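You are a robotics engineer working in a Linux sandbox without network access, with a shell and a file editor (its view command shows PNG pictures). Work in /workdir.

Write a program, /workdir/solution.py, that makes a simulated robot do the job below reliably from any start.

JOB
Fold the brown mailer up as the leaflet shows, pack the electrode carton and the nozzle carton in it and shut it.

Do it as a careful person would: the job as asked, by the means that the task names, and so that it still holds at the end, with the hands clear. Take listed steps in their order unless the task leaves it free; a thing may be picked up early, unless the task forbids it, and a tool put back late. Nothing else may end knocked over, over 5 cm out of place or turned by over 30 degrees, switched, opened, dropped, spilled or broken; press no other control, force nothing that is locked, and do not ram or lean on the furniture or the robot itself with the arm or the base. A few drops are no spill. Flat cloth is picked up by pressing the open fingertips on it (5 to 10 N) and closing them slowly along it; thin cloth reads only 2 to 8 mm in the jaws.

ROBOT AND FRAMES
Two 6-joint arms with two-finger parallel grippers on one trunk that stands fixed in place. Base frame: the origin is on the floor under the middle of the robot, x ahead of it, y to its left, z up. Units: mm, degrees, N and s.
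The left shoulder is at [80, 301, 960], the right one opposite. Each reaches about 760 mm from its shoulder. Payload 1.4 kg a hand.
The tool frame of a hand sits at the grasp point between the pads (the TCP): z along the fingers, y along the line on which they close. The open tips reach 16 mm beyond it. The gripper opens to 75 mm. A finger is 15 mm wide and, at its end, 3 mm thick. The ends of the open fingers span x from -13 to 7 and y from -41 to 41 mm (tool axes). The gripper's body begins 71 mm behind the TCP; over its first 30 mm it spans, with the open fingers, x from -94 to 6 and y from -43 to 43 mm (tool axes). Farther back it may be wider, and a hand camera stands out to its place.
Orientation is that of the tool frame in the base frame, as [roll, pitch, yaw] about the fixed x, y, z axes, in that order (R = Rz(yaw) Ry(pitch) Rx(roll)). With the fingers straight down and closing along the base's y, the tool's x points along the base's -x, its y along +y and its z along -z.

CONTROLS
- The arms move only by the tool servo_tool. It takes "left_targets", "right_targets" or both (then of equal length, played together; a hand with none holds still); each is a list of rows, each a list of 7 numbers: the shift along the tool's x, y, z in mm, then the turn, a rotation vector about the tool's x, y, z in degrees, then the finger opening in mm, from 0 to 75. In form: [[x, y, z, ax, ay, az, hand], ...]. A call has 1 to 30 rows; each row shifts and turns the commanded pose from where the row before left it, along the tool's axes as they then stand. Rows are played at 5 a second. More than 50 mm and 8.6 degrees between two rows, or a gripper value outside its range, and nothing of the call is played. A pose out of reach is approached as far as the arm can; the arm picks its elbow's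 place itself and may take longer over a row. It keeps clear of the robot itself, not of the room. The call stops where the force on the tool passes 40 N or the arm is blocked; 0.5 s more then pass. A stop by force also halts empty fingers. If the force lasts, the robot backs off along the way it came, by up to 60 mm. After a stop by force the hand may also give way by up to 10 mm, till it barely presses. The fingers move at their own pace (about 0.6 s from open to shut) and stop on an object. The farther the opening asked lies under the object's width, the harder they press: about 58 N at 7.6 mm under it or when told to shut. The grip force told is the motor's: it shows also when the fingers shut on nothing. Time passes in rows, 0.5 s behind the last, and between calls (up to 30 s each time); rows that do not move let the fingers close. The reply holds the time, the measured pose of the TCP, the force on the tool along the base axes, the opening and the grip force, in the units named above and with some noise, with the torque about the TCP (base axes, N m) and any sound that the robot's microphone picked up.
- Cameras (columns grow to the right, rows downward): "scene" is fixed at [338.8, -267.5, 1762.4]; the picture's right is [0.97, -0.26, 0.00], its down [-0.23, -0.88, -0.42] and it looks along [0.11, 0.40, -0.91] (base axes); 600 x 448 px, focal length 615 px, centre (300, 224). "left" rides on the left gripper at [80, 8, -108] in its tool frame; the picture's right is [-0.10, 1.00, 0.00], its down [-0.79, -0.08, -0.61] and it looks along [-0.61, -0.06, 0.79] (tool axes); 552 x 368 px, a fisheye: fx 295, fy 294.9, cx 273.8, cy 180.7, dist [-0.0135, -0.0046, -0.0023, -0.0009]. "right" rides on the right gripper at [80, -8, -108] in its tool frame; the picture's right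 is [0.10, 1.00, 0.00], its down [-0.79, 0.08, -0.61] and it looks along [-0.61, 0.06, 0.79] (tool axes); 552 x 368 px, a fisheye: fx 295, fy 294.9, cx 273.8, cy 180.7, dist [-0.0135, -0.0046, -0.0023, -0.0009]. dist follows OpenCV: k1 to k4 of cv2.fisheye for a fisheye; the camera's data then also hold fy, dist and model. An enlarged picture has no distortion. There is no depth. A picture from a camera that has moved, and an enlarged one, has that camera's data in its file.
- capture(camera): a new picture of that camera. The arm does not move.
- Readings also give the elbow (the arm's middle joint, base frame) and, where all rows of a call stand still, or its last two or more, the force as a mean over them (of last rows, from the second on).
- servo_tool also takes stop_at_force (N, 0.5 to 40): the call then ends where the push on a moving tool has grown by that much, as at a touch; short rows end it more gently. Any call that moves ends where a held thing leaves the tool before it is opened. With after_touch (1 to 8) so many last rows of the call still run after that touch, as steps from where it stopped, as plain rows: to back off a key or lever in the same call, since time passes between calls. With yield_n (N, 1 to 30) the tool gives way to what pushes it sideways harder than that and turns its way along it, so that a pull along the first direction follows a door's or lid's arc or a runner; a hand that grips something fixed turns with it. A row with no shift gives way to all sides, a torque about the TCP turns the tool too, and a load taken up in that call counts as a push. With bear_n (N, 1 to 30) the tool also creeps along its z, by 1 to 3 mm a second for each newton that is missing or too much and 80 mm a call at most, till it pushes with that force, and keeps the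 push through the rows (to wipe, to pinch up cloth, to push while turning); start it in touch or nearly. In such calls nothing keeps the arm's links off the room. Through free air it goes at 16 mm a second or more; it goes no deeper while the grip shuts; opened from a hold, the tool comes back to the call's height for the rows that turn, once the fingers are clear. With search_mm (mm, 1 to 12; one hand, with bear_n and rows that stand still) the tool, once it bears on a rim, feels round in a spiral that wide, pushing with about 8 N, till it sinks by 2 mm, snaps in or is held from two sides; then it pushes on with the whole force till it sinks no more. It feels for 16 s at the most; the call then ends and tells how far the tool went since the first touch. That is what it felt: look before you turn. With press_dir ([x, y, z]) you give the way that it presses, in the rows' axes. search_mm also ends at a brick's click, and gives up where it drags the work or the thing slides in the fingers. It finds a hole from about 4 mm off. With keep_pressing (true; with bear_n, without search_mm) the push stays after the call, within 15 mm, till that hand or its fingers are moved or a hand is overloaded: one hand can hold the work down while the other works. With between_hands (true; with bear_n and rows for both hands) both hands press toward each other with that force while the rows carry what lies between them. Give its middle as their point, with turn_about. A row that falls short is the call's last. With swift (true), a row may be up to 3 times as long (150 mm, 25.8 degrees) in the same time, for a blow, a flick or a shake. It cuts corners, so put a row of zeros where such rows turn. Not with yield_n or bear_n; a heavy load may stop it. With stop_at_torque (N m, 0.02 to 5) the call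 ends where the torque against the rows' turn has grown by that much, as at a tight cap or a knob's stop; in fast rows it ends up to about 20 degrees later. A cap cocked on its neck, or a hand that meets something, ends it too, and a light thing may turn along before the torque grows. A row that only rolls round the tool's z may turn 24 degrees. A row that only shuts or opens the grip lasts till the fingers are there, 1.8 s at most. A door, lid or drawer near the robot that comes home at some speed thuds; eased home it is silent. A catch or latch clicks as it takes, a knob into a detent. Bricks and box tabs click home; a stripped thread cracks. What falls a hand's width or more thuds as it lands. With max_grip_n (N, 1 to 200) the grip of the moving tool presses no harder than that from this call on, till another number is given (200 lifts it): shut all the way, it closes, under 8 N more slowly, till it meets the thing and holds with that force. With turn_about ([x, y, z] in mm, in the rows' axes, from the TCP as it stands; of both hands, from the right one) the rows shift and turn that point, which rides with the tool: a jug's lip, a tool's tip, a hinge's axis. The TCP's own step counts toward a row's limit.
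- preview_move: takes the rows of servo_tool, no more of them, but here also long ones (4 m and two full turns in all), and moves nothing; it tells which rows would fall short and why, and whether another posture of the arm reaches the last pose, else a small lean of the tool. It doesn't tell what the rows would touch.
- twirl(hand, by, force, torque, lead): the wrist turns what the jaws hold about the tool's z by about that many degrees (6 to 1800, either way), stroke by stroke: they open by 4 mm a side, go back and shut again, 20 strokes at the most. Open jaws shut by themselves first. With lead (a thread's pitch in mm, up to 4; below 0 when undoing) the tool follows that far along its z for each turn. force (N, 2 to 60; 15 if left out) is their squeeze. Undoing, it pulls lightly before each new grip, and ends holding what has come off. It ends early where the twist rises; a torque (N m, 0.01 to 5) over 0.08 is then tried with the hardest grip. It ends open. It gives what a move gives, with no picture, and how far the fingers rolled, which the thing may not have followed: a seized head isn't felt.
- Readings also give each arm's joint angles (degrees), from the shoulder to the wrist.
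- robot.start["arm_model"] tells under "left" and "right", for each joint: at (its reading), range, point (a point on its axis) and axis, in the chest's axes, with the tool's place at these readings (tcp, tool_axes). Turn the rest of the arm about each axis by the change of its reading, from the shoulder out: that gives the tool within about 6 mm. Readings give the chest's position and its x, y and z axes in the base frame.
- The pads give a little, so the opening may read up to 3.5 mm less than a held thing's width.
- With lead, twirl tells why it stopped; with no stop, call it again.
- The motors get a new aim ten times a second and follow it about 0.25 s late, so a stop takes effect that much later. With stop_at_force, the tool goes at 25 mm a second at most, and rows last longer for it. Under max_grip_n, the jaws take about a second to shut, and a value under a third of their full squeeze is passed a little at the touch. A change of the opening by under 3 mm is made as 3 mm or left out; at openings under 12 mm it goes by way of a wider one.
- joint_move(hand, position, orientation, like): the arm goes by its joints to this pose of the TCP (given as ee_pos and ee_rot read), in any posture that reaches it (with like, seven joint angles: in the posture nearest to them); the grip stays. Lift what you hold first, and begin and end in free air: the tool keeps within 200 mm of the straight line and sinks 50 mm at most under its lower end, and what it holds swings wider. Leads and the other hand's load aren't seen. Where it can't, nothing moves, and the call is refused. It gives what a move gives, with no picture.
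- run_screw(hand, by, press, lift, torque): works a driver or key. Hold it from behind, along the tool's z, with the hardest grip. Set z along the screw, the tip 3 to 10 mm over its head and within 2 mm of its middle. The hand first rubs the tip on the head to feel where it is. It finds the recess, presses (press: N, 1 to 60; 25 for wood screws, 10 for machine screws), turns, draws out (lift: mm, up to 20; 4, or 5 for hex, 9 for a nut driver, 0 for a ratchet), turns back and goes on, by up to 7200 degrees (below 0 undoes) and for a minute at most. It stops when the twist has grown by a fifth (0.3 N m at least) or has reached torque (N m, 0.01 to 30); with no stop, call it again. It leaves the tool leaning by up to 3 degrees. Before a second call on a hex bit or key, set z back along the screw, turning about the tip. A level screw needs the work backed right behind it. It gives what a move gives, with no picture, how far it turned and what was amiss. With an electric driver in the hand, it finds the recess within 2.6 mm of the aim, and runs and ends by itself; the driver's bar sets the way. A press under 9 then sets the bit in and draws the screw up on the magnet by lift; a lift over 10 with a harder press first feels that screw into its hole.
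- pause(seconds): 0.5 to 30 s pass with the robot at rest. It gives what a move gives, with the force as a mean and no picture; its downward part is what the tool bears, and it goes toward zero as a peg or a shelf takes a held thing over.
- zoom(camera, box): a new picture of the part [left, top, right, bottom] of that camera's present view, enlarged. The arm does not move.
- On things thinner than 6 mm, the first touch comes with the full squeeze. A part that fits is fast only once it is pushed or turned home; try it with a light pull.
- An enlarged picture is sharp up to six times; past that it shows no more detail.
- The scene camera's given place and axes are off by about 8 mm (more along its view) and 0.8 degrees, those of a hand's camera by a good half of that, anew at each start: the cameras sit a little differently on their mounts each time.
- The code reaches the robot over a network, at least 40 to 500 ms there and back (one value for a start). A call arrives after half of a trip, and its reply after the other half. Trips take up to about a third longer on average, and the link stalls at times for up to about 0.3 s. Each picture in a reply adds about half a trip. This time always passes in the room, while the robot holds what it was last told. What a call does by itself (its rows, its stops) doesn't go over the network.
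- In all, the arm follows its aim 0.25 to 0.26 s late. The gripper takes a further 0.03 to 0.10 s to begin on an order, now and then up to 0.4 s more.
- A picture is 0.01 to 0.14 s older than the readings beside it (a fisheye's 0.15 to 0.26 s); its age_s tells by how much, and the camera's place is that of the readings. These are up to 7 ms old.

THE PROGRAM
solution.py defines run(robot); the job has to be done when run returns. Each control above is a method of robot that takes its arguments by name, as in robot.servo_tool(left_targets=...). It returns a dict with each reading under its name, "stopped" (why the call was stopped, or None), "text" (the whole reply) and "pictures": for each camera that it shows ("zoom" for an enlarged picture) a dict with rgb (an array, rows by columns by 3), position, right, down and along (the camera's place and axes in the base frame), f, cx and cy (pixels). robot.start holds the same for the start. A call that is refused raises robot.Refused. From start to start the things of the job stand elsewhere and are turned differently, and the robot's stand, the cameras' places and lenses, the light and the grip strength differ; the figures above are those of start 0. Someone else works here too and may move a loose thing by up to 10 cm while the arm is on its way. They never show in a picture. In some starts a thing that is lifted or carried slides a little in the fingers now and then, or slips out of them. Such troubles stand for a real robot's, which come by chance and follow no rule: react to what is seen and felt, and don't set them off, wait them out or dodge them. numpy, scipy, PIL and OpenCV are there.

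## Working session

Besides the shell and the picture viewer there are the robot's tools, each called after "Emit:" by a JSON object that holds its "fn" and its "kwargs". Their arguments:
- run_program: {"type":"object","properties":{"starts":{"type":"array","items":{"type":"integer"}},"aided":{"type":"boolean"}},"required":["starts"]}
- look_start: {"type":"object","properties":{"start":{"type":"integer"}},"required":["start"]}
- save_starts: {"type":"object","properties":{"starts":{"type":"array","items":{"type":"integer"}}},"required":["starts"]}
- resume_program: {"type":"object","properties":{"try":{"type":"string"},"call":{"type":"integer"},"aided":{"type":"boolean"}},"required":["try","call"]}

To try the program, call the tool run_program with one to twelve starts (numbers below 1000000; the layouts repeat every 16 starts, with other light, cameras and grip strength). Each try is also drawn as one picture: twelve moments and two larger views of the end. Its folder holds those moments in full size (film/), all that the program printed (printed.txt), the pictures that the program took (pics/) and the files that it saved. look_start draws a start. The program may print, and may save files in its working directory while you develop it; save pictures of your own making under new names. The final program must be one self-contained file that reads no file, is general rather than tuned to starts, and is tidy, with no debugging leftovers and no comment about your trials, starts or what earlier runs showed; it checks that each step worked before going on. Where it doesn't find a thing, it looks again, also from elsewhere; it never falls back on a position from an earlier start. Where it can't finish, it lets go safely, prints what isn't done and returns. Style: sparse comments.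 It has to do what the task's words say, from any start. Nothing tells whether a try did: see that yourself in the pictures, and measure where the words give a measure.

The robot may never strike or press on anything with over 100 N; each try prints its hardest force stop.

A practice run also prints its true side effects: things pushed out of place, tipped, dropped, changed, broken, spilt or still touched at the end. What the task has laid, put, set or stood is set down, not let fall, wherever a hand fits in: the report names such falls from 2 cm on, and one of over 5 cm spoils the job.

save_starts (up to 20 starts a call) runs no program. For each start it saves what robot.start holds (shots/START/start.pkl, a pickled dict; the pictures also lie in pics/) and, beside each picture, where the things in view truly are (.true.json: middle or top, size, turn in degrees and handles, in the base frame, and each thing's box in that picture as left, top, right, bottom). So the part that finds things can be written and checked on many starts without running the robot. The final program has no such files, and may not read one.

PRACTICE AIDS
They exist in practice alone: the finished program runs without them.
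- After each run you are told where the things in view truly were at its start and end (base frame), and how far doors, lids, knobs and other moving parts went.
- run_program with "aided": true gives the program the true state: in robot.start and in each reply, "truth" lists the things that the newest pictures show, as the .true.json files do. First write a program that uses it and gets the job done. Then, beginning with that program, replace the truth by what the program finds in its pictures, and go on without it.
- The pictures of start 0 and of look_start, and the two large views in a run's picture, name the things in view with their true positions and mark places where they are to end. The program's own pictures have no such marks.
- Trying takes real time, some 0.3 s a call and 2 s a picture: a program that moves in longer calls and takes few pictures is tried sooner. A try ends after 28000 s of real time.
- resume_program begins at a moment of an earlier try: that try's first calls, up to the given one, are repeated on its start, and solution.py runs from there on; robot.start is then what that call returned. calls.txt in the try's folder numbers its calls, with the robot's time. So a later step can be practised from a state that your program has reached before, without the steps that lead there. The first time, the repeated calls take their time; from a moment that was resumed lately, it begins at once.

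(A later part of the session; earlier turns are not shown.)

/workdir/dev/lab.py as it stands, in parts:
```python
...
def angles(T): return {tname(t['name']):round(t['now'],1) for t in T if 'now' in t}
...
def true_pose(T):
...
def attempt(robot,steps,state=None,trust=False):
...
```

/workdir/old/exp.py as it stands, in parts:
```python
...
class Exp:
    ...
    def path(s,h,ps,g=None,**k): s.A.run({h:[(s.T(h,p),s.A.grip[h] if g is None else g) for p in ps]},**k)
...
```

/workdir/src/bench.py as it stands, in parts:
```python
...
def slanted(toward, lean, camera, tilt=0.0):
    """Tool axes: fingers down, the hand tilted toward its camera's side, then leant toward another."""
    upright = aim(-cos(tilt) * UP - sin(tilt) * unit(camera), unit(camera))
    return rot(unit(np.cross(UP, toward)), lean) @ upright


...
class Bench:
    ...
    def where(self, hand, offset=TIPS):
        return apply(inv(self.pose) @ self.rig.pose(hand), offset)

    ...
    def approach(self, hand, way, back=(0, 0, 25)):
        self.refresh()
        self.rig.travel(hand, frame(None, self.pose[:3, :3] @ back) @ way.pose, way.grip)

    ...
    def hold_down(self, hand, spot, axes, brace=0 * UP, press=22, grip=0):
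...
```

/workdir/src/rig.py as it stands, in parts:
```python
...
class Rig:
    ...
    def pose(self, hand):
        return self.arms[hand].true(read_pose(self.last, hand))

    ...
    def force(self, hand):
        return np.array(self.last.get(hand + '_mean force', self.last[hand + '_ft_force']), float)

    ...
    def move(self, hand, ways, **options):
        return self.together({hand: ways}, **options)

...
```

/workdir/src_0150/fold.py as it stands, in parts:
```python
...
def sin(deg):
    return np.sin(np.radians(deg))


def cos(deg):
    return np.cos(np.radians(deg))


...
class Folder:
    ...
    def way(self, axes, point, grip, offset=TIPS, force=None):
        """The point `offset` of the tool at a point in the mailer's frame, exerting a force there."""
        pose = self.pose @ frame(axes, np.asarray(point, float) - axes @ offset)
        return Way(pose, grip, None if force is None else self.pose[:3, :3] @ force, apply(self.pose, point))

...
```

```bash
cd /workdir; cat src/shapes.py; cat dev/lab.py
```

```text
from kin import *
import cv2
from scipy.spatial import ConvexHull

# The blank's frame: origin under the middle of its floor, x along the long side, y toward the lid.
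CARD = 3.0
EAR = [(85, 55.2), (129, 55.2), (132.7, 59), (132.7, 93), (108, 107.4), (85, 109.3)]
WING = [(76.8, 113.5), (86, 115), (95, 119), (104, 125.5), (113, 135.5), (121, 146), (127.7, 156.5),
        (127.7, 187), (76.8, 204.7)]
INNER = [(154, -49), (211.7, -46), (211.7, -10), (214.7, -8), (214.7, 8), (211.7, 10), (211.7, 46), (154, 49)]
END = {1: 'right', -1: 'left'}


def mirrored(half):
    return half + [(-x, y) for x, y in half[::-1]]


def make_panels():
    """name: (parent, a point of its crease, the crease's axis, outline in the flat blank), parents first."""
    panels = {
        'floor': (None, None, None, mirrored([(88.3, -51.5), (88.3, 51.5)])),
        'front': ('floor', (0, -51.5), (-1, 0),
                  mirrored([(3, -100.7), (8.5, -104.5), (11, -111), (85, -111), (85, -51.5)])),
        'back': ('floor', (0, 51.5), (1, 0), mirrored([(85, 51.5), (85, 109.8)])),
        'lid': ('back', (0, 109.8), (1, 0), mirrored([(76.8, 109.8), (76.8, 210)])),
        'tuck': ('lid', (0, 210), (1, 0),
                 mirrored([(73, 210), (73, 241), (71.4, 249), (66.8, 256), (60, 260.6), (52, 262.2)])),
    }
    for s, end in END.items():
        for name, parent, x, outline in (
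                ('front ear', 'front', 85, [(x, -y) for x, y in EAR[::-1]]),
                ('back ear', 'back', 85, EAR),
                ('wing', 'lid', 76.8, WING),
                ('outer', 'floor', 88.3, [(88.3, -53.3), (147.3, -53.3), (147.3, 53.3), (88.3, 53.3)]),
                ('top', end + ' outer', 147.3, [(147.3, -49.3), (154, -49), (154, 49), (147.3, 49.3)]),
                ('inner', end + ' top', 154, INNER)):
            panels[f'{end} {name}'] = (parent, (s * x, 0), (0, -s), [(s * a, b) for a, b in outline][::s])
    return {k: (p, c, a, np.array(o, float)) for k, (p, c, a, o) in panels.items()}


PANELS = make_panels()


def panel_frames(pose, folds):
    """Where each panel's flat-blank coordinates lie once the creases are folded by these angles."""
    out = {}
    for name, (parent, crease, axis, _) in PANELS.items():
        out[name] = pose if parent is None else out[parent] @ about((*crease, CARD / 2), (*axis, 0), folds.get(name, 0))
    return out


def level(points, z):
    return np.column_stack([points, np.full(len(points), float(z))])


def fill(outline, step):
    """Points on and inside a polygon."""
    rim = [a + (b - a) * f for a, b in zip(outline, np.roll(outline, -1, 0))
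           for f in np.arange(0, 1, 1 / np.ceil(np.linalg.norm(b - a) / step))]
    lo, hi = outline.min(0), outline.max(0)
    grid = np.mgrid[lo[0]:hi[0]:step, lo[1]:hi[1]:step].reshape(2, -1).T
    contour = outline.astype(np.float32)
    return np.array(rim + [p for p in grid if cv2.pointPolygonTest(contour, tuple(p), True) > step / 3])


PANEL_POINTS = {name: level(fill(p[3], 7.0), CARD / 2) for name, p in PANELS.items()}


def mailer_points(pose, folds):
    return np.concatenate([apply(t, PANEL_POINTS[name]) for name, t in panel_frames(pose, folds).items()])


def block(x0, x1, y0, y1, z0, z1):
    return np.array([(x, y, z) for x in (x0, x1) for y in (y0, y1) for z in (z0, z1)], float)


def faces(corners):
    return np.unique(ConvexHull(corners).equations.round(5), axis=0)


def shell(x0, x1, y0, y1, z0, z1, step):
    """Points on the faces of a block."""
    axes = [np.linspace(a, b, int((b - a) / step) + 2) for a, b in ((x0, x1), (y0, y1), (z0, z1))]
    p = np.stack(np.meshgrid(*axes), -1).reshape(-1, 3)
    return p[((p == (x0, y0, z0)) | (p == (x1, y1, z1))).any(1)]


TIP = 16.0
FINGER_RINGS = [block(x, 6.5, 0, thick, z, z) for z, x, thick in
                ((TIP, -5.5, 3), (-7, -28, 6), (-29, -53, 14), (-54, -94, 24), (-71, -94, 24))]
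FINGER = [np.concatenate(pair) for pair in zip(FINGER_RINGS, FINGER_RINGS[1:])]
BODY = {hand: [block(-94, 6, -43, 43, -95, -71), block(-94, -74, -15, 15, -125, -95),
               block(-20, 80, 8 * s - 5, 8 * s + 5, -127, -117), block(70, 101, 8 * s - 15, 8 * s + 15, -137, -100)]
        for hand, s in SIDE.items()}
FINGER_FACES = [faces(part) for part in FINGER]
BODY_FACES = {hand: [faces(part) for part in parts] for hand, parts in BODY.items()}
SHELF = np.r_[shell(60, 160, -410, 410, 830, 893, 20), shell(-60, 20, -120, 120, 893, 1300, 60)]


def links(hand, q):
    """The tool's pose and the arm behind the gripper as capsules (end, end, radius)."""
    tool, p, a = fk(hand, q, True)
    wrist = apply(tool, (-44, 0, -166.3))
    ahead = a[4] * SIDE[hand]
    knee = p[2] + 50 * unit(np.cross(p[3] - p[2], a[2]))
    return tool, [(apply(tool, (-44, 0, -115)), wrist, 31), (wrist, wrist + 70 * ahead, 34),
                  (p[3] - 15 * a[3], p[3] + 15 * a[3], 38), (p[3], wrist + 55 * ahead, 25), (knee, p[3], 38),
                  (p[2] - 20 * a[2], p[2] + 20 * a[2], 52)]


def finger_gap(tool, grip, points):
    local = (points - tool[:3, 3]) @ tool[:3, :3]
    local[:, 1] = abs(local[:, 1]) - grip / 2
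    return np.min([(local @ f[:, :3].T + f[:, 3]).max(1) for f in FINGER_FACES], 0)


def arm_gap(hand, q, grip, points):
    """The least distance between an arm and some points, below zero where they lie inside it."""
    tool, capsules = links(hand, q)
    gap = np.inf
    for a, b, radius in capsules:
        along = np.clip((points - a) @ (b - a) / ((b - a) @ (b - a)), 0, 1)
        gap = min(gap, np.linalg.norm(points - a - along[:, None] * (b - a), axis=1).min() - radius)
    local = (points - tool[:3, 3]) @ tool[:3, :3]
    near = (abs(local - (0, 0, -60)) < (150, 110, 130)).all(1)
    if near.any():
        gap = min(gap, finger_gap(tool, grip, points[near]).min(),
                  *((local[near] @ f[:, :3].T + f[:, 3]).max(1).min() for f in BODY_FACES[hand]))
    return min(gap, 50.0)


def hand_corners(hand, grip):
    finger = np.concatenate(FINGER_RINGS)[::2] + (0, grip / 2, 0)
    return np.concatenate([finger, finger * (1, -1, 1)] + BODY[hand])


def height_over_table(hand, q, grip):
    tool, capsules = links(hand, q)
    return min(apply(tool, hand_corners(hand, grip))[:, 2].min(), *(min(a[2], b[2]) - r for a, b, r in capsules)) - TABLE


BALL = np.array([unit(v) for v in np.mgrid[-1:2, -1:2, -1:2].reshape(3, -1).T if v.any()])


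def arm_points(hand, q, grip):
    """Points that outline an arm."""
    tool, capsules = links(hand, q)
    corners = hand_corners(hand, grip)
    halfway = [(corners[:-k] + corners[k:]) / 2 for k in (1, 2, 4)]
    balls = [a + (b - a) * f + r * BALL for a, b, r in capsules
             for f in np.linspace(0, 1, int(np.linalg.norm(b - a) / 35) + 2)]
    return np.concatenate([apply(tool, np.concatenate([corners] + halfway))] + balls)
import sys,pickle,os,glob,traceback,time
sys.path.insert(0,'/workdir/src')
from fold import *
np.set_printoptions(precision=1,suppress=True,linewidth=170)
def tname(n): return n[13:].replace(' wall top',' top').replace(' wall','').replace('lid wing','wing').replace('tuck flap','tuck').replace('lid tuck','tuck').replace('lid flap','tuck')
def angles(T): return {tname(t['name']):round(t['now'],1) for t in T if 'now' in t}
def thing(T,name): return next((t for t in T if t['name']==name),None)
PIV={'front':(0,-51.5),'back':(0,51.5),'left outer':(-88.2,0),'right outer':(88.2,0)}
def true_pose(T):
    m=thing(T,'brown mailer')
    if not m: return None
    A=[(0,0)]; B=[m['centre'][:2]]
    for t in T:
        if 'pivot' in t and tname(t['name']) in PIV: A.append(PIV[tname(t['name'])]); B.append(t['pivot'][:2])
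    A,B=np.array(A,float),np.array(B,float); a,b=A-A.mean(0),B-B.mean(0); w=60**2
    yaw=np.degrees(np.arctan2((a[:,0]*b[:,1]-a[:,1]*b[:,0]).sum()+w*sin(m['yaw']),(a*b).sum()+w*cos(m['yaw'])))
    return planar(*(B.mean(0)-rot(UP,yaw)[:2,:2]@A.mean(0)),yaw)
def ab(k): return k.replace('left ','L').replace('right ','R').replace('front ear','fe').replace('back ear','be')
def lean(r): return {k:v for k,v in r.items() if k!='pictures'}
class Count:
    def __init__(s,robot,n=0): s.r=robot; s.n=n; s.start=robot.start; s.Refused=robot.Refused; s.truth={}
    def __getattr__(s,k):
        f=getattr(s.r,k)
        def g(**a):
            r=f(**a); s.n+=1; J=s.__dict__.get('J')
            if k not in('capture','zoom'): s.truth={}
            s.truth.update({t['name']:t for t in r.get('truth',[])})
            if J is not None and type(s.r).__name__!='Fake':
                with open('states.pkl','ab') as fh: pickle.dump(J.state(lean(r if 'left_ee_pos' in r else J.rig.last)),fh)
            return r
        return g
class Lab(Folder):
    trust=False; G=np.eye(4)
    def state(s,last): return dict(arms=s.rig.arms,pose=s.pose,folds=s.folds,n=s.rig.robot.n,seen=s.seen,last=last,x=s.eyes.x,casts=s.eyes.casts,cartons=s.cartons,G=s.G,edge=s.edge,foot=s.fixtures[s.fixtures[:,2]==TABLE].astype('i2'))
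    def T(s): return list(s.rig.robot.truth.values())
    def show(s,tag,h,off=TIPS):
        r=s.rig.last; T=r.get('truth',[]); m=thing(T,'brown mailer'); a=angles(T)
        ch={ab(k):v for k,v in a.items() if abs(v-s.seen.get(k,0))>.9}; s.seen.update({k:v for k,v in a.items() if ab(k) in ch})
        P=''
        if m: d=inv(s.pose)@s.G@true_pose(T); P='%d,%d/%d/%d'%(*d[:2,3].round(),round(yaw_of(d)),m['tilt'])
        extra=[f'{k}={v}' for k,v in r.items() if 'sound' in k or 'heard' in k or 'click' in k]
        print(s.rig.robot.n,tag,h[0],s.where(h,off).round().astype(int),(s.rig.force(h)@s.pose[:3,:3]).round().astype(int),'g%.1f/%d'%(s.rig.width(h),s.rig.squeeze(h)),P if P!=s.seen.get('P') else '',' '.join(f'{k}={v}' for k,v in ch.items()),*extra); s.seen['P']=P
    def dump(s,name,d):
        with open(name+'.pkl','ab') as fh: pickle.dump(d,fh)
    def survey(s,sights):
        v=Folder.survey(s,sights); s.eyes.take('scene'); P=true_pose(s.T())
        if P is not None: s.G=s.pose@inv(P)
        print(s.rig.robot.n,'SURVEY',len(v),len(s.eyes.sights),s.pose[:2,3],round(yaw_of(s.pose),1),'t',s.rig.last['t']); pickle.dump(dict(sights=s.eyes.sights,tips=s.eyes.tips,blanks=s.eyes.blanks,x=s.eyes.x),open('eyes.pkl','wb'))
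        return v
    def views(s,*a):
        v=Folder.views(s,*a); s.kept=[(w.shot.picture,w.pose,w.shot.camera(s.eyes.errors(w.shot.name))[2],np.packbits(w.open>0),s.eyes.casts[w.shot.name],w.shot.name) for w in v]; return v
    def look(s,loose=None,hands=(),peering=(),moved=4.0):
        before=s.pose,dict(s.folds); fit=Folder.look(s,loose,hands,peering,moved); T=s.T(); P=true_pose(T); A=angles(T); tag=sys._getframe(1).f_code.co_name
        s.dump('looks',dict(n=s.rig.robot.n,tag=tag,views=s.kept,before=before,loose=loose,moved=moved,pose=None if P is None else s.G@P,folds=A,T=T,G=s.G))
        txt=''; bad=False
        if P is not None:
            d=inv(s.G@P)@s.pose; txt='err %.1f,%.1f/%.1f'%(*d[:2,3],yaw_of(d)); bad=np.linalg.norm(d[:2,3])>5 or abs(yaw_of(d))>3
            if bad and not s.trust: s.pose=s.G@P; txt+=' OVERRIDE'
        for k,v in A.items():
            e=s.folds.get(k,0)-v
            if abs(e)>4 or k in (loose or {}): txt+=f' {ab(k)}={v:.0f}'+(f'({e:+.0f})' if abs(e)>2 else '')
            if abs(e)>4 and not s.trust: s.folds[k]=v
        print(s.rig.robot.n,'LOOK',tag,'sup %.2f/%d'%(fit.support(),fit.met.sum()),txt,'t',round(s.rig.last['t'])); return fit
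    def spot_carton(s,name,view,*a):
        ok=Folder.spot_carton(s,name,view,*a); t=thing(s.T(),name+' carton'); txt=''
        if ok and t: d=inv(s.G@planar(*t['centre'][:2],t['yaw']))@s.cartons[name]; txt='%.1f,%.1f/%.0f'%(*d[:2,3],wrap(yaw_of(d),180))
        print(s.rig.robot.n,'SPOT',name,view.shot.name,ok,txt); return ok
    def drag(s,path,holds):
        print('DRAG',[(p[:2,3].round().tolist(),round(yaw_of(p))) for p in (path[0],path[-1])],[h[0].tolist() for h in holds.values()]); Folder.drag(s,path,holds)
    def cartons_now(s):
        for n in CARTONS:
            t=thing(s.T(),n+' carton')
            if t: print('CARTON',n,apply(inv(s.pose)@s.G,t['centre']),round(wrap(t['yaw']-yaw_of(s.pose),180)),t['tilt'])
def begin(robot,state=None,cls=Lab):
    robot=Count(robot,0)
    if state:
        fh=open(glob.glob(f'/workdir/runs/{state[0]:03d}_start{state[1]}')[0]+'/states.pkl','rb')
        while True:
            d=pickle.load(fh)
            if d['n']==state[2]: break
        first=pickle.load(open(glob.glob(f'/workdir/runs/{state[0]:03d}_start{state[1]}')[0]+'/first.pkl','rb')); robot.start={**d['last'],'pictures':first}
    pickle.dump(robot.start['pictures'],open('first.pkl','wb'))
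    J=cls(Rig(robot)); J.seen={}
    if state:
        J.rig.arms=d['arms']; J.pose=d['pose']; J.folds=d['folds']; robot.n=d['n']; J.seen=d['seen']; J.eyes.x=d['x']; J.eyes.casts=d['casts']; J.cartons=d['cartons']; J.G=d['G']; J.edge=d['edge']
        J.fixtures=np.concatenate([d['foot']+np.array((0.25*z,0,z)) for z in range(0,251,25)])
        if d['last']['stopped']:
            for h in HANDS: J.rig.resync(h)
        if type(robot.r).__name__=='Fake': robot.r.place(J)
    robot.J=J
    if type(robot.r).__name__=='Fake': robot.r.J=J
    return J

def attempt(robot,steps,state=None,trust=False):
    out=sys.stdout; sys.stdout=open('log.txt','w',buffering=1); J=begin(robot,state); J.trust=trust; done=[]
    try:
        for step in steps.split(',') if isinstance(steps,str) else [steps]:
            print('==',step,J.rig.robot.n)
            getattr(J,step)() if isinstance(step,str) else step(J)
            done.append(f'{step if isinstance(step,str) else "step"}:{J.rig.robot.n}/{J.rig.last["t"]:.0f}s')
            if step=='fill': J.cartons_now()
    except Exception: print(traceback.format_exc()); done.append(traceback.format_exc().strip().split('\n')[-1])
    sys.stdout=out; print(*done)
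```

```bash
cd /workdir; grep -n "" runs/072_start28/log.txt | tail -70 | cut -c1-260
```

```text
34:DRAG [([380.0, -50.0], -8), ([395.0, -40.0], 0)] [[55.0, 135.0], [-55.0, -85.0]]
35:77 down l [ 54 136   1] [-2  1 12] g0.0/43 2,0/0/0 
36:77 down r [-52 -87   2] [-1 -1 12] g0.0/39  
37:79 slid l [ 55 133   1] [ 4 -6 13] g0.0/43 -3,-4/-3/0 
38:79 slid r [-50 -88   2] [-5 -2  8] g0.0/39  
39:83 LOOK lay_out sup 0.82/452 err -0.8,-0.1/-0.4 t 151
40:110 SURVEY 10 18 [391.4 -46. ] -3.2 t 211.2
41:== walls 110
42:112 hold r [ 15 -27  -1] [ 2 -4 14] g0.0/44 0,0/0/0 
43:113 hold r [ 14 -27  -3] [ 1 -7 24] g0.0/44  
44:115 down l [ 18 269   0] [-1  0  3] g30.4/0  
45:116 edge l [ 17 259  -1] [ 2 12 12] g31.0/3  
46:117 up l [ 19 218 119] [-2  4  1] g30.8/2  tuck=5.9 lid=28.4 back=13.2
47:118 off l [ 17 265  61] [ 3 -1  0] g30.4/0  tuck=0.4 lid=6.8 back=-0.0
48:120 LOOK raise_edge sup 0.81/314 err 0.0,1.5/-0.1 tuck=0(+2) lid=7(-3) back=-0 t 234
49:edge at 18.4
50:122 in l [ 17 246   4] [ 3  2 -2] g0.0/39 0,-1/0/0 lid=8.9
51:123 lift l [ 18 196 104] [ 3  1 -4] g0.0/39  tuck=1.8 lid=27.6 back=17.2
52:124 half l [ 19 141  51] [0 2 0] g0.0/39  lid=25.0 tuck=0.8 back=19.1
53:125 arc l [ 17  51 102] [1 2 0] g0.0/39  lid=20.3 back=81.9
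54:126 deep l [ 17 101  22] [-2  0  3] g0.0/39  back=36.6 lid=11.4
55:127 top l [14  9 22] [ 1 11 23] g0.0/39  back=150.0 lid=-11.2 Rbe=-37.1 Lbe=-37.1
56:127 top r [ 15 -28  -3] [ 2 -5 22] g0.0/44  
57:129 off l [16 63 48] [-2  0  0] g0.0/39  back=92.5 lid=-6.1
58:134 LOOK back_wall sup 0.77/349 err 0.5,0.3/-0.2 back=92 Rbe=-36 Lbe=-36 t 273
59:137 hold l [12 16  1] [-2  4 22] g0.0/39 -1,0/0/0 back=85.6
60:139 down r [  26 -118   -1] [-2  0  6] g29.8/0  
61:140 edge r [  25 -107    0] [ 4 -8  6] g30.4/3  
62:141 up r [ 28 -77  41] [-1 -1  0] g30.0/0  
63:142 off r [  25 -117   25] [ 3  0 -1] g30.0/0  
64:144 LOOK raise_edge sup 0.74/198 err -0.0,0.0/-0.2 front=0 t 299
65:edge at 2.0
66:146 down r [  24 -120   -1] [3 1 8] g29.8/0 0,0/0/0 
67:147 edge r [  26 -106    0] [ -1 -10   5] g30.6/3  
68:148 up r [ 26 -77  40] [ 1  0 -1] g30.0/0  
69:149 off r [  26 -118   25] [0 0 0] g30.0/0  
70:151 LOOK raise_edge sup 0.74/202 err -0.2,0.0/-0.2 front=0(+2) t 312
71:edge at 2.2
72:153 down r [  25 -119   -1] [-2  0  5] g29.8/0  
73:154 edge r [  24 -106   -1] [-1 -8  8] g30.4/3  
74:155 up r [ 26 -78  41] [ 2  0 -1] g30.0/0  
75:156 off r [  26 -118   26] [0 1 1] g30.0/0  
76:158 LOOK raise_edge sup 0.75/202 err -0.5,0.2/-0.0 front=0 t 324
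77:edge at 1.7
78:160 down r [  25 -119   -1] [-1 -1  5] g29.8/0  
79:161 edge r [  25 -106    0] [-1 -8  4] g30.4/3  
80:162 up r [ 26 -78  40] [ 0  0 -1] g30.0/0  
81:163 off r [  26 -117   25] [1 1 0] g30.0/0  
82:165 LOOK raise_edge sup 0.73/195 err -0.3,0.1/-0.0 front=0 t 337
83:edge at 2.0
84:167 down r [  26 -119   -1] [-1  0  6] g29.8/0  
85:168 edge r [  25 -106   -1] [-2 -9  9] g30.6/3  
86:169 up r [ 27 -78  40] [ 0  0 -1] g30.0/0  
87:170 off r [  24 -118   26] [ 4  2 -2] g30.0/0  
88:172 LOOK raise_edge sup 0.74/199 err -0.3,0.1/0.0 front=0(+2) t 350
89:edge at 2.4
90:Traceback (most recent call last):
91:  File "/workdir/dev/lab.py", line 99, in attempt
92:    getattr(J,step)() if isinstance(step,str) else step(J)
93:    ~~~~~~~~~~~~~~~^^
94:  File "/workdir/src/fold.py", line 362, in walls
95:    self.front_wall()
96:    ~~~~~~~~~~~~~~~^^
97:  File "/workdir/src/fold.py", line 86, in front_wall
98:    self.raise_edge(right, ('front',), (25, -111), (25, -51.5), -Y, -X, 59.5, 48, 0, 12)
99:    ~~~~~~~~~~~~~~~^^^^^^^^^^^^^^^^^^^^^^^^^^^^^^^^^^^^^^^^^^^^^^^^^^^^^^^^^^^^^^^^^^^^^
100:  File "/workdir/src/fold.py", line 42, in raise_edge
101:    raise Trouble(f'the {names[-1]} flap does not come up')
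102:rig.Trouble: the front flap does not come up
103:
```

```bash
cd /workdir; cat > solution.py <<'EOF'
import sys; sys.path.insert(0,'/workdir/dev')
from lab import *
def exp(J):
    rig=J.rig; hand='right'; hinge=(25,-51.5); out=-Y; camera=-X; length=59.5; grip=30
    pad = (0.5, np.sign(slanted(out, 0, camera)[:, 1] @ out) * grip / 2, TIP)
    def at(angle, gap, push, press, lean=16):
        along = cos(angle) * out + sin(angle) * UP
        return J.way(slanted(out, lean, camera, 0), np.r_[hinge, 0.5] + (length + gap) * along, grip, pad, -push * along - press * UP)
    def sh(tag):
        print(rig.robot.n,tag,J.where(hand,pad),rig.force(hand)@J.pose[:3,:3],angles(rig.last['truth']).get('front'))
    J.approach(hand, at(0, 7, 0, 0))
    for name,k,unload,rep,reg in (('A',2,1,1,1),('B',4,1,1,1),('C',6,1,1,1),('D',6,0,1,0),('E',6,1,3,1),('F',8,1,1,1)):
        rig.move(hand, [at(0, 7, 0, -8), at(0, 7, 0, 6)], step=10, hold=1); sh('down')
        press = 6 + reg*np.clip(8 - rig.force(hand)[2], -5, 6)
        rig.move(hand, [at(0, 7, 0, press), at(0, 0, 13, press)], step=7, hold=1); sh('edge')
        rise = [at(a, 0, 12, 0) for a in np.linspace(0, 48*k/18, k*rep+1)[1:]]
        rig.move(hand, [at(0, 0, 12, press - 5)]*unload + rise, step=20, hold=3); sh('up '+name)
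        rig.move(hand, [at(2.67*k, 10, 0, 0), at(5, 12, 0, -8)], step=12)
def run(robot): attempt(robot,exp,state=(72,28,137))
EOF
sed -n 130,142p runs/072_start28/calls.txt | cut -c1-200
```

```text
130 267.2 s servo_tool
131 269.1 s servo_tool
132 273.1 s servo_tool
133 273.2 s zoom
134 273.5 s capture
135 275.8 s servo_tool
136 283.9 s servo_tool
137 286.6 s servo_tool
138 287.9 s servo_tool
139 289.6 s servo_tool
140 291.8 s servo_tool
141 296.9 s servo_tool
142 298.8 s servo_tool
```

Emit:
{"fn": "resume_program", "kwargs": {"try": "072_start28", "call": 137, "aided": true}}

```text
start 28: the program ran to its end; ended at 338 s after 25 calls; force stops 0; side effects: sp box is still touched; picture: runs/073_start28/film.png
truly, at the start (base frame, mm): brown mailer middle [420.0, 16.0, 741.0], turned -111.0 degrees; electrode carton middle [537.0, 250.0, 748.0], turned -20.0 degrees; brown mailer inside top [424.0, 15.0, 743.0], turned -111.0 degrees; nozzle carton middle [530.0, -272.0, 748.0], turned 27.0 degrees; brown mailer left front ear middle [384.0, 145.0, 741.0], turned to -0.0 degrees (shut 90.0, open 0.0); brown mailer right inner wall middle [355.0, -155.0, 741.0], turned to -0.0 degrees (shut 90.0, open 0.0); brown mailer left inner wall middle [485.0, 187.0, 741.0], turned to -0.0 degrees (shut 90.0, open 0.0); brown mailer left wall top middle [474.0, 157.0, 741.0], turned to -0.0 degrees (shut 90.0, open 0.0); brown mailer right wall top middle [366.0, -125.0, 741.0], turned to -0.0 degrees (shut 90.0, open 0.0); brown mailer left outer wall middle [462.0, 126.0, 741.0], turned to -0.0 degrees (shut 90.0, open 0.0)
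truly, at the end (base frame, mm): brown mailer middle [411.0, -49.0, 741.0], turned -4.0 degrees; electrode carton middle [427.0, 383.0, 748.0], turned -1.0 degrees; brown mailer inside top [411.0, -45.0, 743.0], turned -4.0 degrees; nozzle carton middle [414.0, -390.0, 748.0], turned -1.0 degrees; brown mailer back wall middle [414.0, 5.0, 771.0], turned to 85.6 degrees (shut 90.0, open 0.0); brown mailer front wall middle [406.0, -129.0, 741.0], turned to 0.0 degrees (shut 90.0, open 0.0); brown mailer right front ear middle [513.0, -135.0, 742.0], turned to 0.0 degrees (shut 90.0, open 0.0); brown mailer lid middle [415.0, 16.0, 849.0], turned to -6.0 degrees (shut 90.0, open 0.0); brown mailer right back ear middle [518.0, 12.0, 768.0], turned to -36.3 degrees (shut 90.0, open 0.0); brown mailer right outer wall middle [529.0, -56.0, 742.0], turned to 0.1 degrees (shut 90.0, open 0.0); brown mailer left back ear middle [312.0, 25.0, 768.0], turned to -36.3 degrees (shut 90.0, open 0.0); brown mailer left outer wall middle [293.0, -41.0, 742.0], turned to 0.1 degrees (shut 90.0, open 0.0); brown mailer right lid wing middle [513.0, 10.0, 850.0], turned to 0.3 degrees (shut 90.0, open 0.0); brown mailer left front ear middle [298.0, -121.0, 742.0], turned to 0.1 degrees (shut 90.0, open 0.0); brown mailer right wall top middle [561.0, -58.0, 742.0], turned to 0.6 degrees (shut 90.0, open 0.0); brown mailer left lid wing middle [317.0, 23.0, 850.0], turned to 0.3 degrees (shut 90.0, open 0.0)
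truly, parts that move: brown mailer left front ear turns from 90 (shut) to 0 (open) degrees: -0 at the start, -0 to 0.2 on the way, 0.1 at the end; brown mailer right inner wall turns from 90 (shut) to 0 (open) degrees: -0 at the start, -0 to -0 on the way, -0 at the end; brown mailer left inner wall turns from 90 (shut) to 0 (open) degrees: -0 at the start, -0 to -0 on the way, -0 at the end; brown mailer left wall top turns from 90 (shut) to 0 (open) degrees: -0 at the start, -0 to 1.2 on the way, 0.6 at the end; brown mailer right wall top turns from 90 (shut) to 0 (open) degrees: -0 at the start, -0 to 0.8 on the way, 0.6 at the end; brown mailer left outer wall turns from 90 (shut) to 0 (open) degrees: -0 at the start, -0.2 to 0.1 on the way, 0.1 at the end; brown mailer front wall turns from 90 (shut) to 0 (open) degrees: 0 at the start, 0 to 12.2 on the way, 0 at the end; brown mailer right front ear turns from 90 (shut) to 0 (open) degrees: -0 at the start, -0 to 0.1 on the way, 0 at the end
step:162/338s
```

```bash
cd /workdir; cat runs/073_start28/log.txt; sed -n 1,40p src_0150/fold.py
```

```text
== <function exp at 0x7fe78903a840> 137
139 down [  25.4 -118.1   -1. ] [ 0.1 -0.1  7.2] 0.3
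140 edge [  25.1 -106.7   -0.3] [-0.4 -8.   3.9] 0.2
141 up A [  25.6 -106.4    5.4] [ 2.3 -6.  -2.4] 4.6
143 down [  25.2 -119.    -1.2] [1.4 1.  6.1] 0.7
144 edge [  24.6 -106.8   -0.6] [-0.6 -9.5  6.2] 0.5
145 up B [  25.5 -106.5    9.1] [ 2.8 -5.1 -3.4] 8.4
147 down [  25.1 -119.1   -1.1] [-3.4  0.3  4.3] 0.0
148 edge [  24.8 -106.4   -0.5] [ 2.3 -9.2  7.6] -0.0
149 up C [  25.5 -105.4   13.6] [-0.1 -6.9 -3.6] 12.2
151 down [  25.  -119.4   -1.2] [-0.8 -0.8  5.8] 0.0
152 edge [  24.9 -105.9   -0.2] [ 2.5 -8.4  4.2] -0.0
153 up D [ 28.5 -86.1  19.8] [-0.8 -1.8 -1.6] -0.0
155 down [  25.  -119.9   -1.2] [ 0.9 -0.4  4.7] 0.0
156 edge [  24.3 -106.6   -0.9] [ 2.9 -8.3  9.7] -0.0
157 up E [  24.9 -105.7   12.6] [ 3.2 -5.3 -3.2] 11.2
159 down [  24.3 -119.9   -1. ] [-1.7 -0.3  6.1] 0.0
160 edge [  24.5 -106.2   -0.6] [ -2.7 -10.1   6.3] -0.0
161 up F [ 26.4 -86.4  23.2] [ 1.1  0.2 -1. ] -0.0
from rig import *
import itertools

X, Y = np.array([1.0, 0, 0]), np.array([0, 1.0, 0])
TIPS = (0.5, 0, TIP)
DRAG_SPOTS = np.array(mirrored([(55, -85), (108, -75), (60, 0), (118, -30), (118, 30), (185, 0), (108, 75), (55, 80),
                                (55, 135), (55, 185)]), float)


def sin(deg):
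    return np.sin(np.radians(deg))


def cos(deg):
    return np.cos(np.radians(deg))


def slanted(toward, lean, camera, tilt=0.0):
    """Tool axes: fingers down, the hand tilted toward its camera's side, then leant toward another."""
    upright = aim(-cos(tilt) * UP - sin(tilt) * unit(camera), unit(camera))
    return rot(unit(np.cross(UP, toward)), lean) @ upright


def heading(azimuth, s=1):
    return np.array([s * cos(azimuth), sin(azimuth), 0])


def stance(azimuth, lean, camera, s=1):
    """Tool axes of a hand that leans toward one azimuth with its camera toward another; s = -1 mirrors them."""
    return slanted(heading(azimuth, s), lean, heading(camera, s))


def spring(length, angle):
    """The moment (N mm) of a crease of this length that is bent this far for the first time."""
    return 1.5 * length * np.radians(0.46 * angle + 3)


class Folder:
    def __init__(self, rig):
        self.rig, self.pose, self.folds = rig, None, {}
```

```bash
cd /workdir; cat > solution.py <<'EOF'
import sys; sys.path.insert(0,'/workdir/dev')
from lab import *
def exp(J):
    rig=J.rig; hand='right'; hinge=(25,-51.5); out=-Y; camera=-X; length=59.5; grip=30
    pad = (0.5, np.sign(slanted(out, 0, camera)[:, 1] @ out) * grip / 2, TIP)
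    def at(angle, gap, push, press, lean=16):
        along = cos(angle) * out + sin(angle) * UP
        return J.way(slanted(out, lean, camera, 0), np.r_[hinge, 0.5] + (length + gap) * along, grip, pad, -push * along - press * UP)
    def sh(tag):
        a=angles(rig.last['truth']).get('front'); p=J.where(hand,pad); d=p[1:]-(-51.5,1.5); P=inv(J.pose)@J.G@true_pose(rig.last['truth'])
        print(rig.robot.n,tag,p,rig.force(hand)@J.pose[:3,:3],a,'along %.1f across %.1f'%(d@(-cos(a),sin(a))-59.5,d@(sin(a),cos(a))),'blank',P[:2,3],'holder',rig.force('left')@J.pose[:3,:3], 'lean %.1f'%np.degrees(np.arcsin((inv(J.pose)@rig.pose(hand))[1,2])))
    J.approach(hand, at(0, 7, 0, 0))
    for name,push in (('A',12),('B',17),('C',21)):
        rig.move(hand, [at(0, 7, 0, -8), at(0, 7, 0, 6)], step=10, hold=1); sh('down')
        rig.move(hand, [at(0, 7, 0, 6), at(0, 0, push, 6)], step=7, hold=1); sh('edge')
        for a in range(3,49,3):
            rig.move(hand, [at(a, 0, push, 0)], step=20); sh(name+str(a))
            if angles(rig.last['truth']).get('front')<1 and a>6: break
        else: break
        rig.move(hand, [at(a, 10, 0, 0), at(5, 12, 0, -8)], step=12)
def run(robot): attempt(robot,exp,state=(72,28,137))
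EOF
```

```text
(no output)
```

Emit:
{"fn": "resume_program", "kwargs": {"try": "072_start28", "call": 137, "aided": true}}

```text
start 28: the program ran to its end; ended at 323 s after 30 calls; force stops 0; side effects: sp box is still touched; picture: runs/074_start28/film.png
truly, at the start (base frame, mm): brown mailer middle [420.0, 16.0, 741.0], turned -111.0 degrees; electrode carton middle [537.0, 250.0, 748.0], turned -20.0 degrees; brown mailer inside top [424.0, 15.0, 743.0], turned -111.0 degrees; nozzle carton middle [530.0, -272.0, 748.0], turned 27.0 degrees; brown mailer left front ear middle [384.0, 145.0, 741.0], turned to -0.0 degrees (shut 90.0, open 0.0); brown mailer right inner wall middle [355.0, -155.0, 741.0], turned to -0.0 degrees (shut 90.0, open 0.0); brown mailer left inner wall middle [485.0, 187.0, 741.0], turned to -0.0 degrees (shut 90.0, open 0.0); brown mailer left wall top middle [474.0, 157.0, 741.0], turned to -0.0 degrees (shut 90.0, open 0.0); brown mailer right wall top middle [366.0, -125.0, 741.0], turned to -0.0 degrees (shut 90.0, open 0.0); brown mailer left outer wall middle [462.0, 126.0, 741.0], turned to -0.0 degrees (shut 90.0, open 0.0)
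truly, at the end (base frame, mm): brown mailer middle [411.0, -47.0, 741.0], turned -3.0 degrees; electrode carton middle [427.0, 383.0, 748.0], turned -1.0 degrees; brown mailer inside top [411.0, -43.0, 743.0], turned -3.0 degrees; nozzle carton middle [414.0, -390.0, 748.0], turned -1.0 degrees; brown mailer back wall middle [414.0, 7.0, 771.0], turned to 85.5 degrees (shut 90.0, open 0.0); brown mailer front wall middle [406.0, -127.0, 742.0], turned to 0.0 degrees (shut 90.0, open 0.0); brown mailer right front ear middle [514.0, -132.0, 742.0], turned to 0.1 degrees (shut 90.0, open 0.0); brown mailer lid middle [415.0, 19.0, 849.0], turned to -6.0 degrees (shut 90.0, open 0.0); brown mailer right back ear middle [518.0, 14.0, 768.0], turned to -36.3 degrees (shut 90.0, open 0.0); brown mailer right outer wall middle [529.0, -53.0, 742.0], turned to 0.1 degrees (shut 90.0, open 0.0); brown mailer left back ear middle [312.0, 26.0, 768.0], turned to -36.3 degrees (shut 90.0, open 0.0); brown mailer left outer wall middle [293.0, -40.0, 742.0], turned to 0.8 degrees (shut 90.0, open 0.0); brown mailer right lid wing middle [513.0, 13.0, 850.0], turned to 0.3 degrees (shut 90.0, open 0.0); brown mailer left front ear middle [299.0, -120.0, 742.0], turned to 0.3 degrees (shut 90.0, open 0.0); brown mailer right wall top middle [562.0, -55.0, 742.0], turned to 0.5 degrees (shut 90.0, open 0.0); brown mailer left lid wing middle [316.0, 24.0, 850.0], turned to 0.3 degrees (shut 90.0, open 0.0)
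truly, parts that move: brown mailer left front ear turns from 90 (shut) to 0 (open) degrees: -0 at the start, -0 to 0.3 on the way, 0.3 at the end; brown mailer right inner wall turns from 90 (shut) to 0 (open) degrees: -0 at the start, -0 to -0 on the way, -0 at the end; brown mailer left inner wall turns from 90 (shut) to 0 (open) degrees: -0 at the start, -0 to -0 on the way, -0 at the end; brown mailer left wall top turns from 90 (shut) to 0 (open) degrees: -0 at the start, -0 to -0 on the way, -0 at the end; brown mailer right wall top turns from 90 (shut) to 0 (open) degrees: -0 at the start, -0 to 0.6 on the way, 0.5 at the end; brown mailer left outer wall turns from 90 (shut) to 0 (open) degrees: -0 at the start, -0 to 0.8 on the way, 0.8 at the end; brown mailer back wall turns from 90 (shut) to 0 (open) degrees: 85.6 at the start, 85.5 to 85.6 on the way, 85.5 at the end; brown mailer front wall turns from 90 (shut) to 0 (open) degrees: 0.3 at the start, -0 to 12.9 on the way, 0 at the end
step:167/323s
```

```bash
cd /workdir; cat runs/074_start28/log.txt
```

```text
== <function exp at 0x7f127623ba60> 137
139 down [  25.3 -119.    -1.1] [-3.1 -0.8  6.7] 0.3 along 8.0 across -2.9 blank [-0.5 -0.3] holder [-1.5  3.7 22.5] lean 15.6
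140 edge [  25.1 -106.9   -0.2] [-1.  -8.   3.1] -0.0 along -4.1 across -1.7 blank [-0.5 -0.3] holder [-1.5  3.1 22.6] lean 16.5
141 A3 [  25.5 -106.2    3.7] [-0.4 -8.  -1.4] 2.7 along -4.7 across -0.4 blank [-0.5 -0.3] holder [-2.1  3.  23.3] lean 16.4
142 A6 [  25.5 -106.2    5.6] [ 0.3 -8.5 -2.2] 4.5 along -4.6 across -0.2 blank [-0.5 -0.3] holder [-1.3  3.3 22.7] lean 16.2
143 A9 [  25.6 -106.     8.5] [ 2.4 -6.4 -2.5] 7.4 along -4.5 across -0.1 blank [-0.5 -0.3] holder [-1.5  3.3 23.4] lean 16.2
144 A12 [  25.7 -105.9   10.3] [ 1.6 -6.1 -2. ] 9.3 along -4.4 across -0.1 blank [-0.5 -0.3] holder [-0.7  3.3 24. ] lean 16.2
145 A15 [  25.8 -105.4   12.6] [ 1.4 -7.3 -3.9] 11.1 along -4.5 across 0.5 blank [-0.5 -0.3] holder [-2.2  4.1 23.7] lean 16.3
146 A18 [ 27. -90.  19.] [ 1.1  0.3 -1.6] 0.0 along -21.0 across 17.5 blank [-0.5 -0.3] holder [-1.6  3.  22.9] lean 19.4
148 down [  24.7 -119.2   -1.5] [-1.4 -1.5  8.7] 0.0 along 8.2 across -3.0 blank [-0.5 -0.3] holder [-1.6  2.9 22.6] lean 15.7
149 edge [  25.5 -105.     0.2] [  0.4 -11.7   3.1] -0.0 along -6.0 across -1.3 blank [-0.5 -0.3] holder [-2.2  2.4 23.5] lean 16.4
150 B3 [  26.1 -104.8    3.5] [ 3.  -8.8 -1.6] 2.2 along -6.1 across -0.1 blank [-0.5 -0.3] holder [-1.   3.4 23.6] lean 16.5
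151 B6 [  26.  -105.1    6.3] [-0.7 -8.9 -2.1] 5.3 along -5.7 across -0.2 blank [-0.3 -0.1] holder [-0.7  2.4 23.8] lean 16.0
152 B9 [  26.3 -105.1    8.3] [-0.1 -9.2 -2.8] 7.0 along -5.4 across 0.2 blank [-0.3 -0.1] holder [-1.6  2.8 23.4] lean 16.0
153 B12 [  25.9 -104.5   10.5] [ 3.4 -8.  -1.6] 9.0 along -5.7 across 0.5 blank [-0.3 -0.1] holder [-0.6  2.5 23.1] lean 16.1
154 B15 [  26.3 -104.2   12.9] [ 3.6 -8.5 -3. ] 11.4 along -5.6 across 0.8 blank [-0.3 -0.1] holder [-1.7  3.7 23. ] lean 16.0
155 B18 [  26.1 -103.9   13.7] [-0.1 -8.7 -2.9] 12.3 along -5.7 across 0.8 blank [-0.3 -0.1] holder [-0.7  2.8 23.4] lean 16.1
156 B21 [ 26.  -82.8  21.2] [-0.4 -0.1 -2.6] 0.1 along -28.2 across 19.7 blank [-0.3 -0.1] holder [-0.5  3.7 23.4] lean 20.7
158 down [  25.4 -119.7   -1.3] [3.6 0.4 6.6] 0.1 along 8.7 across -3.0 blank [-0.3 -0.1] holder [-1.2  2.1 23.8] lean 15.7
159 edge [  26.2 -102.5    0.4] [  2.8 -12.4   2.5] -0.0 along -8.5 across -1.1 blank [-0.2  1.3] holder [-1.   3.2 22.6] lean 17.3
160 C3 [  26.6 -102.3    4.6] [ -0.7 -11.6  -1.2] 3.0 along -8.6 across 0.4 blank [-0.3  1.5] holder [-1.2  4.  22.8] lean 16.9
161 C6 [  26.7 -102.3    6.6] [  0.7 -10.9  -3.8] 4.9 along -8.4 across 0.7 blank [-0.3  1.5] holder [-0.2  3.8 23.7] lean 17.0
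162 C9 [  26.7 -101.9    8.8] [  0.8 -11.4  -2.8] 7.2 along -8.6 across 0.9 blank [-0.3  1.5] holder [-1.5  3.4 23.4] lean 16.9
163 C12 [  26.5 -101.8   10.8] [  1.5 -10.6  -2. ] 9.3 along -8.3 across 1.1 blank [-0.3  1.5] holder [-1.8  3.6 23.3] lean 16.3
164 C15 [  26.9 -101.6   12. ] [ 1.4 -9.9 -2.1] 10.4 along -8.3 across 1.3 blank [-0.3  1.7] holder [-1.   3.4 23.6] lean 16.5
165 C18 [  26.7 -101.1   14.5] [  1.  -10.4  -3.2] 12.9 along -8.2 across 1.6 blank [-0.3  1.7] holder [-0.9  3.7 23.9] lean 16.1
166 C21 [ 28.  -75.1  23.6] [ 0.2 -0.6 -0.7] 0.0 along -35.9 across 22.1 blank [-0.3  1.7] holder [-0.6  3.7 23.5] lean 22.4
```

```bash
cd /workdir; grep -n "def lift_edge" -A22 src_0150/fold.py; grep -n "lift_edge(" src_0150/fold.py; cat runs/07[01]_start33/log.txt | cut -c1-200 | head -60
```

```text
143:    def lift_edge(self, hand, hinge, out, camera, length, top, follow, push, grip=30, tilt=0):
144-        """One pad comes down on the table, bears on a flat flap's edge and takes it up by friction."""
145-        rig = self.rig
146-        pad = (0.5, np.sign(slanted(out, 0, camera)[:, 1] @ out) * grip / 2, TIP)
147-
148-        def at(angle, gap, push, press):
149-            along = cos(angle) * out + sin(angle) * UP
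150-            return self.way(slanted(out, 16 - follow * angle, camera, tilt), np.r_[hinge, 0.5] + (length + gap) * along,
151-                            grip, pad, -push * along - press * UP)
152-
153-        self.approach(hand, at(0, 7, 0, 0))
154-        rig.move(hand, [at(0, 7, 0, -8), at(0, 7, 0, 6)], step=10, hold=1); self.show('down', hand, pad)
155-        press = 6 + np.clip(5 - rig.force(hand)[2], -6, 6)
156-        rig.move(hand, [at(0, 7, 0, press), at(0, 0, 14, press)], step=7, hold=1); self.show('edge', hand, pad)
157-        rise = [at(a, 0, np.interp(a, (3, 18), (14, push)), -1) for a in np.linspace(0, top, 23)[1:]]
158-        rig.move(hand, [at(0, 0, 14, press - 4), at(0, 0, 14, press - 7)] + rise, step=20, hold=3); self.show('up', hand, pad)
159-        rig.move(hand, [at(0.8 * top, 0, 6, 0), at(0.5 * top, 0, 2, 0), at(0.45 * top, 12, 0, 0)], step=12); self.show('off', hand, pad)
160-
161-    def raise_edge(self, hand, name, point, *args):
162-        for attempt in range(4):
163-            held = self.lift_edge(hand, *args)
164-            self.sync()
165-            print('edge at', apply(panel_frames(np.eye(4), self.folds)[name], (*point, 0)))
143:    def lift_edge(self, hand, hinge, out, camera, length, top, follow, push, grip=30, tilt=0):
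163:            held = self.lift_edge(hand, *args)
== <function exp at 0x7f1b5003bb00> 150
INTERRUPTED stopped in row 1 (left hand): the force on the tool passed its limit at 40 N (the readings are from after the stop); the commanded pose is now the measured one []
:-106,1.0[-10,8]-0.0 4/14:-106,3.8[-9,-1]1.8 4/17:-105,4.5[-11,-1]2.6 4/20:-104,5.3[-13,-0]3.4 4/23:-101,5.5[-13,-1]3.0 4/26:-102,5.5[0,-0]0.4
:-92,2.1[-2,0]0.0 4/14:-79,12.8[1,-2]0.2 4/11:-83,12.4[0,-0]0.2 4/8:-89,10.0[2,-0]0.2 4/6:-93,9.1[0,-0]0.2 4/4:-98,7.5[1,-1]0.2
:-89,2.6[-3,1]0.1 3/12:-85,8.9[-1,-0]-0.0 6/12:-83,12.0[-0,-1]0.0 9/12:-83,14.3[-0,-2]0.0 12/12:-82,16.7[0,-1]0.0 15/12:-82,19.0[-1,-1]0.0 18/12:-81,22.4[-0,-0]0.0 21/12:-80,24.3[-0,-1]0.0 24/12:-80,2
== <function exp at 0x7f937de3fb00> 150
:-106,1.2[-10,4]0.1 4/14:-106,3.6[-9,-1]1.7 4/11:-107,3.6[-6,-0]2.1 4/8:-108,4.1[-5,-1]2.7 4/6:-109,4.4[-3,-0]3.1 4/4:-109,3.0[-1,-1]1.8 4/2:-110,2.8[0,-1]1.0
:-106,1.2[-11,8]0.8 3/12:-107,3.1[-8,-2]1.8 6/12:-107,5.1[-8,-3]4.2 9/12:-107,7.9[-8,-2]7.3 12/12:-106,9.8[-6,-3]8.5 15/12:-106,12.2[-5,-4]10.7 18/12:-106,14.5[-6,-4]13.2 21/12:-106,16.1[-7,-4]14.9 24
```

```bash
cd /workdir; cat runs/071_start33/log.txt | tail -2; grep -h "up r.*front=" runs/0[3-6]*/printed.txt runs/0[3-6]*/log.txt 2>/dev/null | cut -c1-120 | tail -30; grep -n "raise_edge(" src_0150/fold.py
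```

```text
:-106,1.2[-10,4]0.1 4/14:-106,3.6[-9,-1]1.7 4/11:-107,3.6[-6,-0]2.1 4/8:-108,4.1[-5,-1]2.7 4/6:-109,4.4[-3,-0]3.1 4/4:-109,3.0[-1,-1]1.8 4/2:-110,2.8[0,-1]1.0
:-106,1.2[-11,8]0.8 3/12:-107,3.1[-8,-2]1.8 6/12:-107,5.1[-8,-3]4.2 9/12:-107,7.9[-8,-2]7.3 12/12:-106,9.8[-6,-3]8.5 15/12:-106,12.2[-5,-4]10.7 18/12:-106,14.5[-6,-4]13.2 21/12:-106,16.1[-7,-4]14.9 24/12:-105,18.7[-7,-4]17.6 27/12:-104,21.6[-7,-4]20.4 30/12:-103,22.7[-7,-3]21.6 34/12:-102,26.6[-7,-2]25.7 38/12:-100,29.1[-6,-3]27.9
142 up r [ 33 -67  41] [-1 -1  0] g30.0/0  front=1.9
149 up r [ 33 -69  40] [ 0  0 -1] g30.0/0  front=5.7
156 up r [ 26 -92  34] [ -1 -10   1] g30.7/3  front=39.8
161:    def raise_edge(self, hand, name, point, *args):
187:        self.raise_edge(left, 'tuck', (18, 262), (18, 51.5), Y, -X, 210.7, 35, 0.8, 9)
210:        self.raise_edge(right, 'front', (25, -111), (25, -51.5), -Y, -X, 59.5, 38, 0, 22)
265:        self.raise_edge(hand, f'{hand} inner', (212 * s, -20), (88.3 * s, -20), s * X, -Y, 123.4, 32, 0, 12, 66, 12)
```

```bash
cd /workdir; cat > solution.py <<'EOF'
import sys; sys.path.insert(0,'/workdir/dev')
from lab import *
def exp(J):
    rig=J.rig; hand='right'; hinge=(25,-51.5); out=-Y; camera=-X; length=59.5; grip=30
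    pad = (0.5, np.sign(slanted(out, 0, camera)[:, 1] @ out) * grip / 2, TIP)
    def at(angle, gap, push, press):
        along = cos(angle) * out + sin(angle) * UP
        return J.way(slanted(out, lean-follow*angle, camera, tilt), np.r_[hinge, 0.5] + (length + gap) * along, grip, pad, -push * along - press * UP)
    def sh(tag):
        a=angles(rig.last['truth']).get('front'); p=J.where(hand,pad); d=p[1:]-(-51.5,1.5); P=inv(J.pose)@J.G@true_pose(rig.last['truth'])
        print(rig.robot.n,tag,p,rig.force(hand)@J.pose[:3,:3],a,'along %.1f across %.1f'%(d@(-cos(a),sin(a))-59.5,d@(sin(a),cos(a))),'blank',P[:2,3],'lean %.1f'%np.degrees(np.arcsin((inv(J.pose)@rig.pose(hand))[1,2])))
    lean,follow,tilt=16,0,0
    J.hold_down('left', (22, 20), slanted(Y, 50, -X), -5*Y)
    J.approach(hand, at(0, 7, 0, 0))
    push=14
    for lean,follow,tilt in ((16,0,0),(28,0,0),(16,0.8,0),(6,0,0),(6,0.8,0),(16,0,10)):
        print(lean,follow,tilt)
        rig.move(hand, [at(0, 7, 0, -8), at(0, 7, 0, 6)], step=10, hold=1)
        rig.move(hand, [at(0, 7, 0, 6), at(0, 0, push, 8)], step=7, hold=1); sh('edge')
        for a in range(6,49,3):
            rig.move(hand, [at(a, 0, push, 0)], step=20); sh(str(a))
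            f=angles(rig.last['truth']).get('front')
            if f<1 or f>16: break
        rig.move(hand, [at(a, 10, 0, 0), at(5, 12, 0, -8)], step=12)
def run(robot): attempt(robot,exp,state=(72,28,110))
EOF
```

```text
(no output)
```

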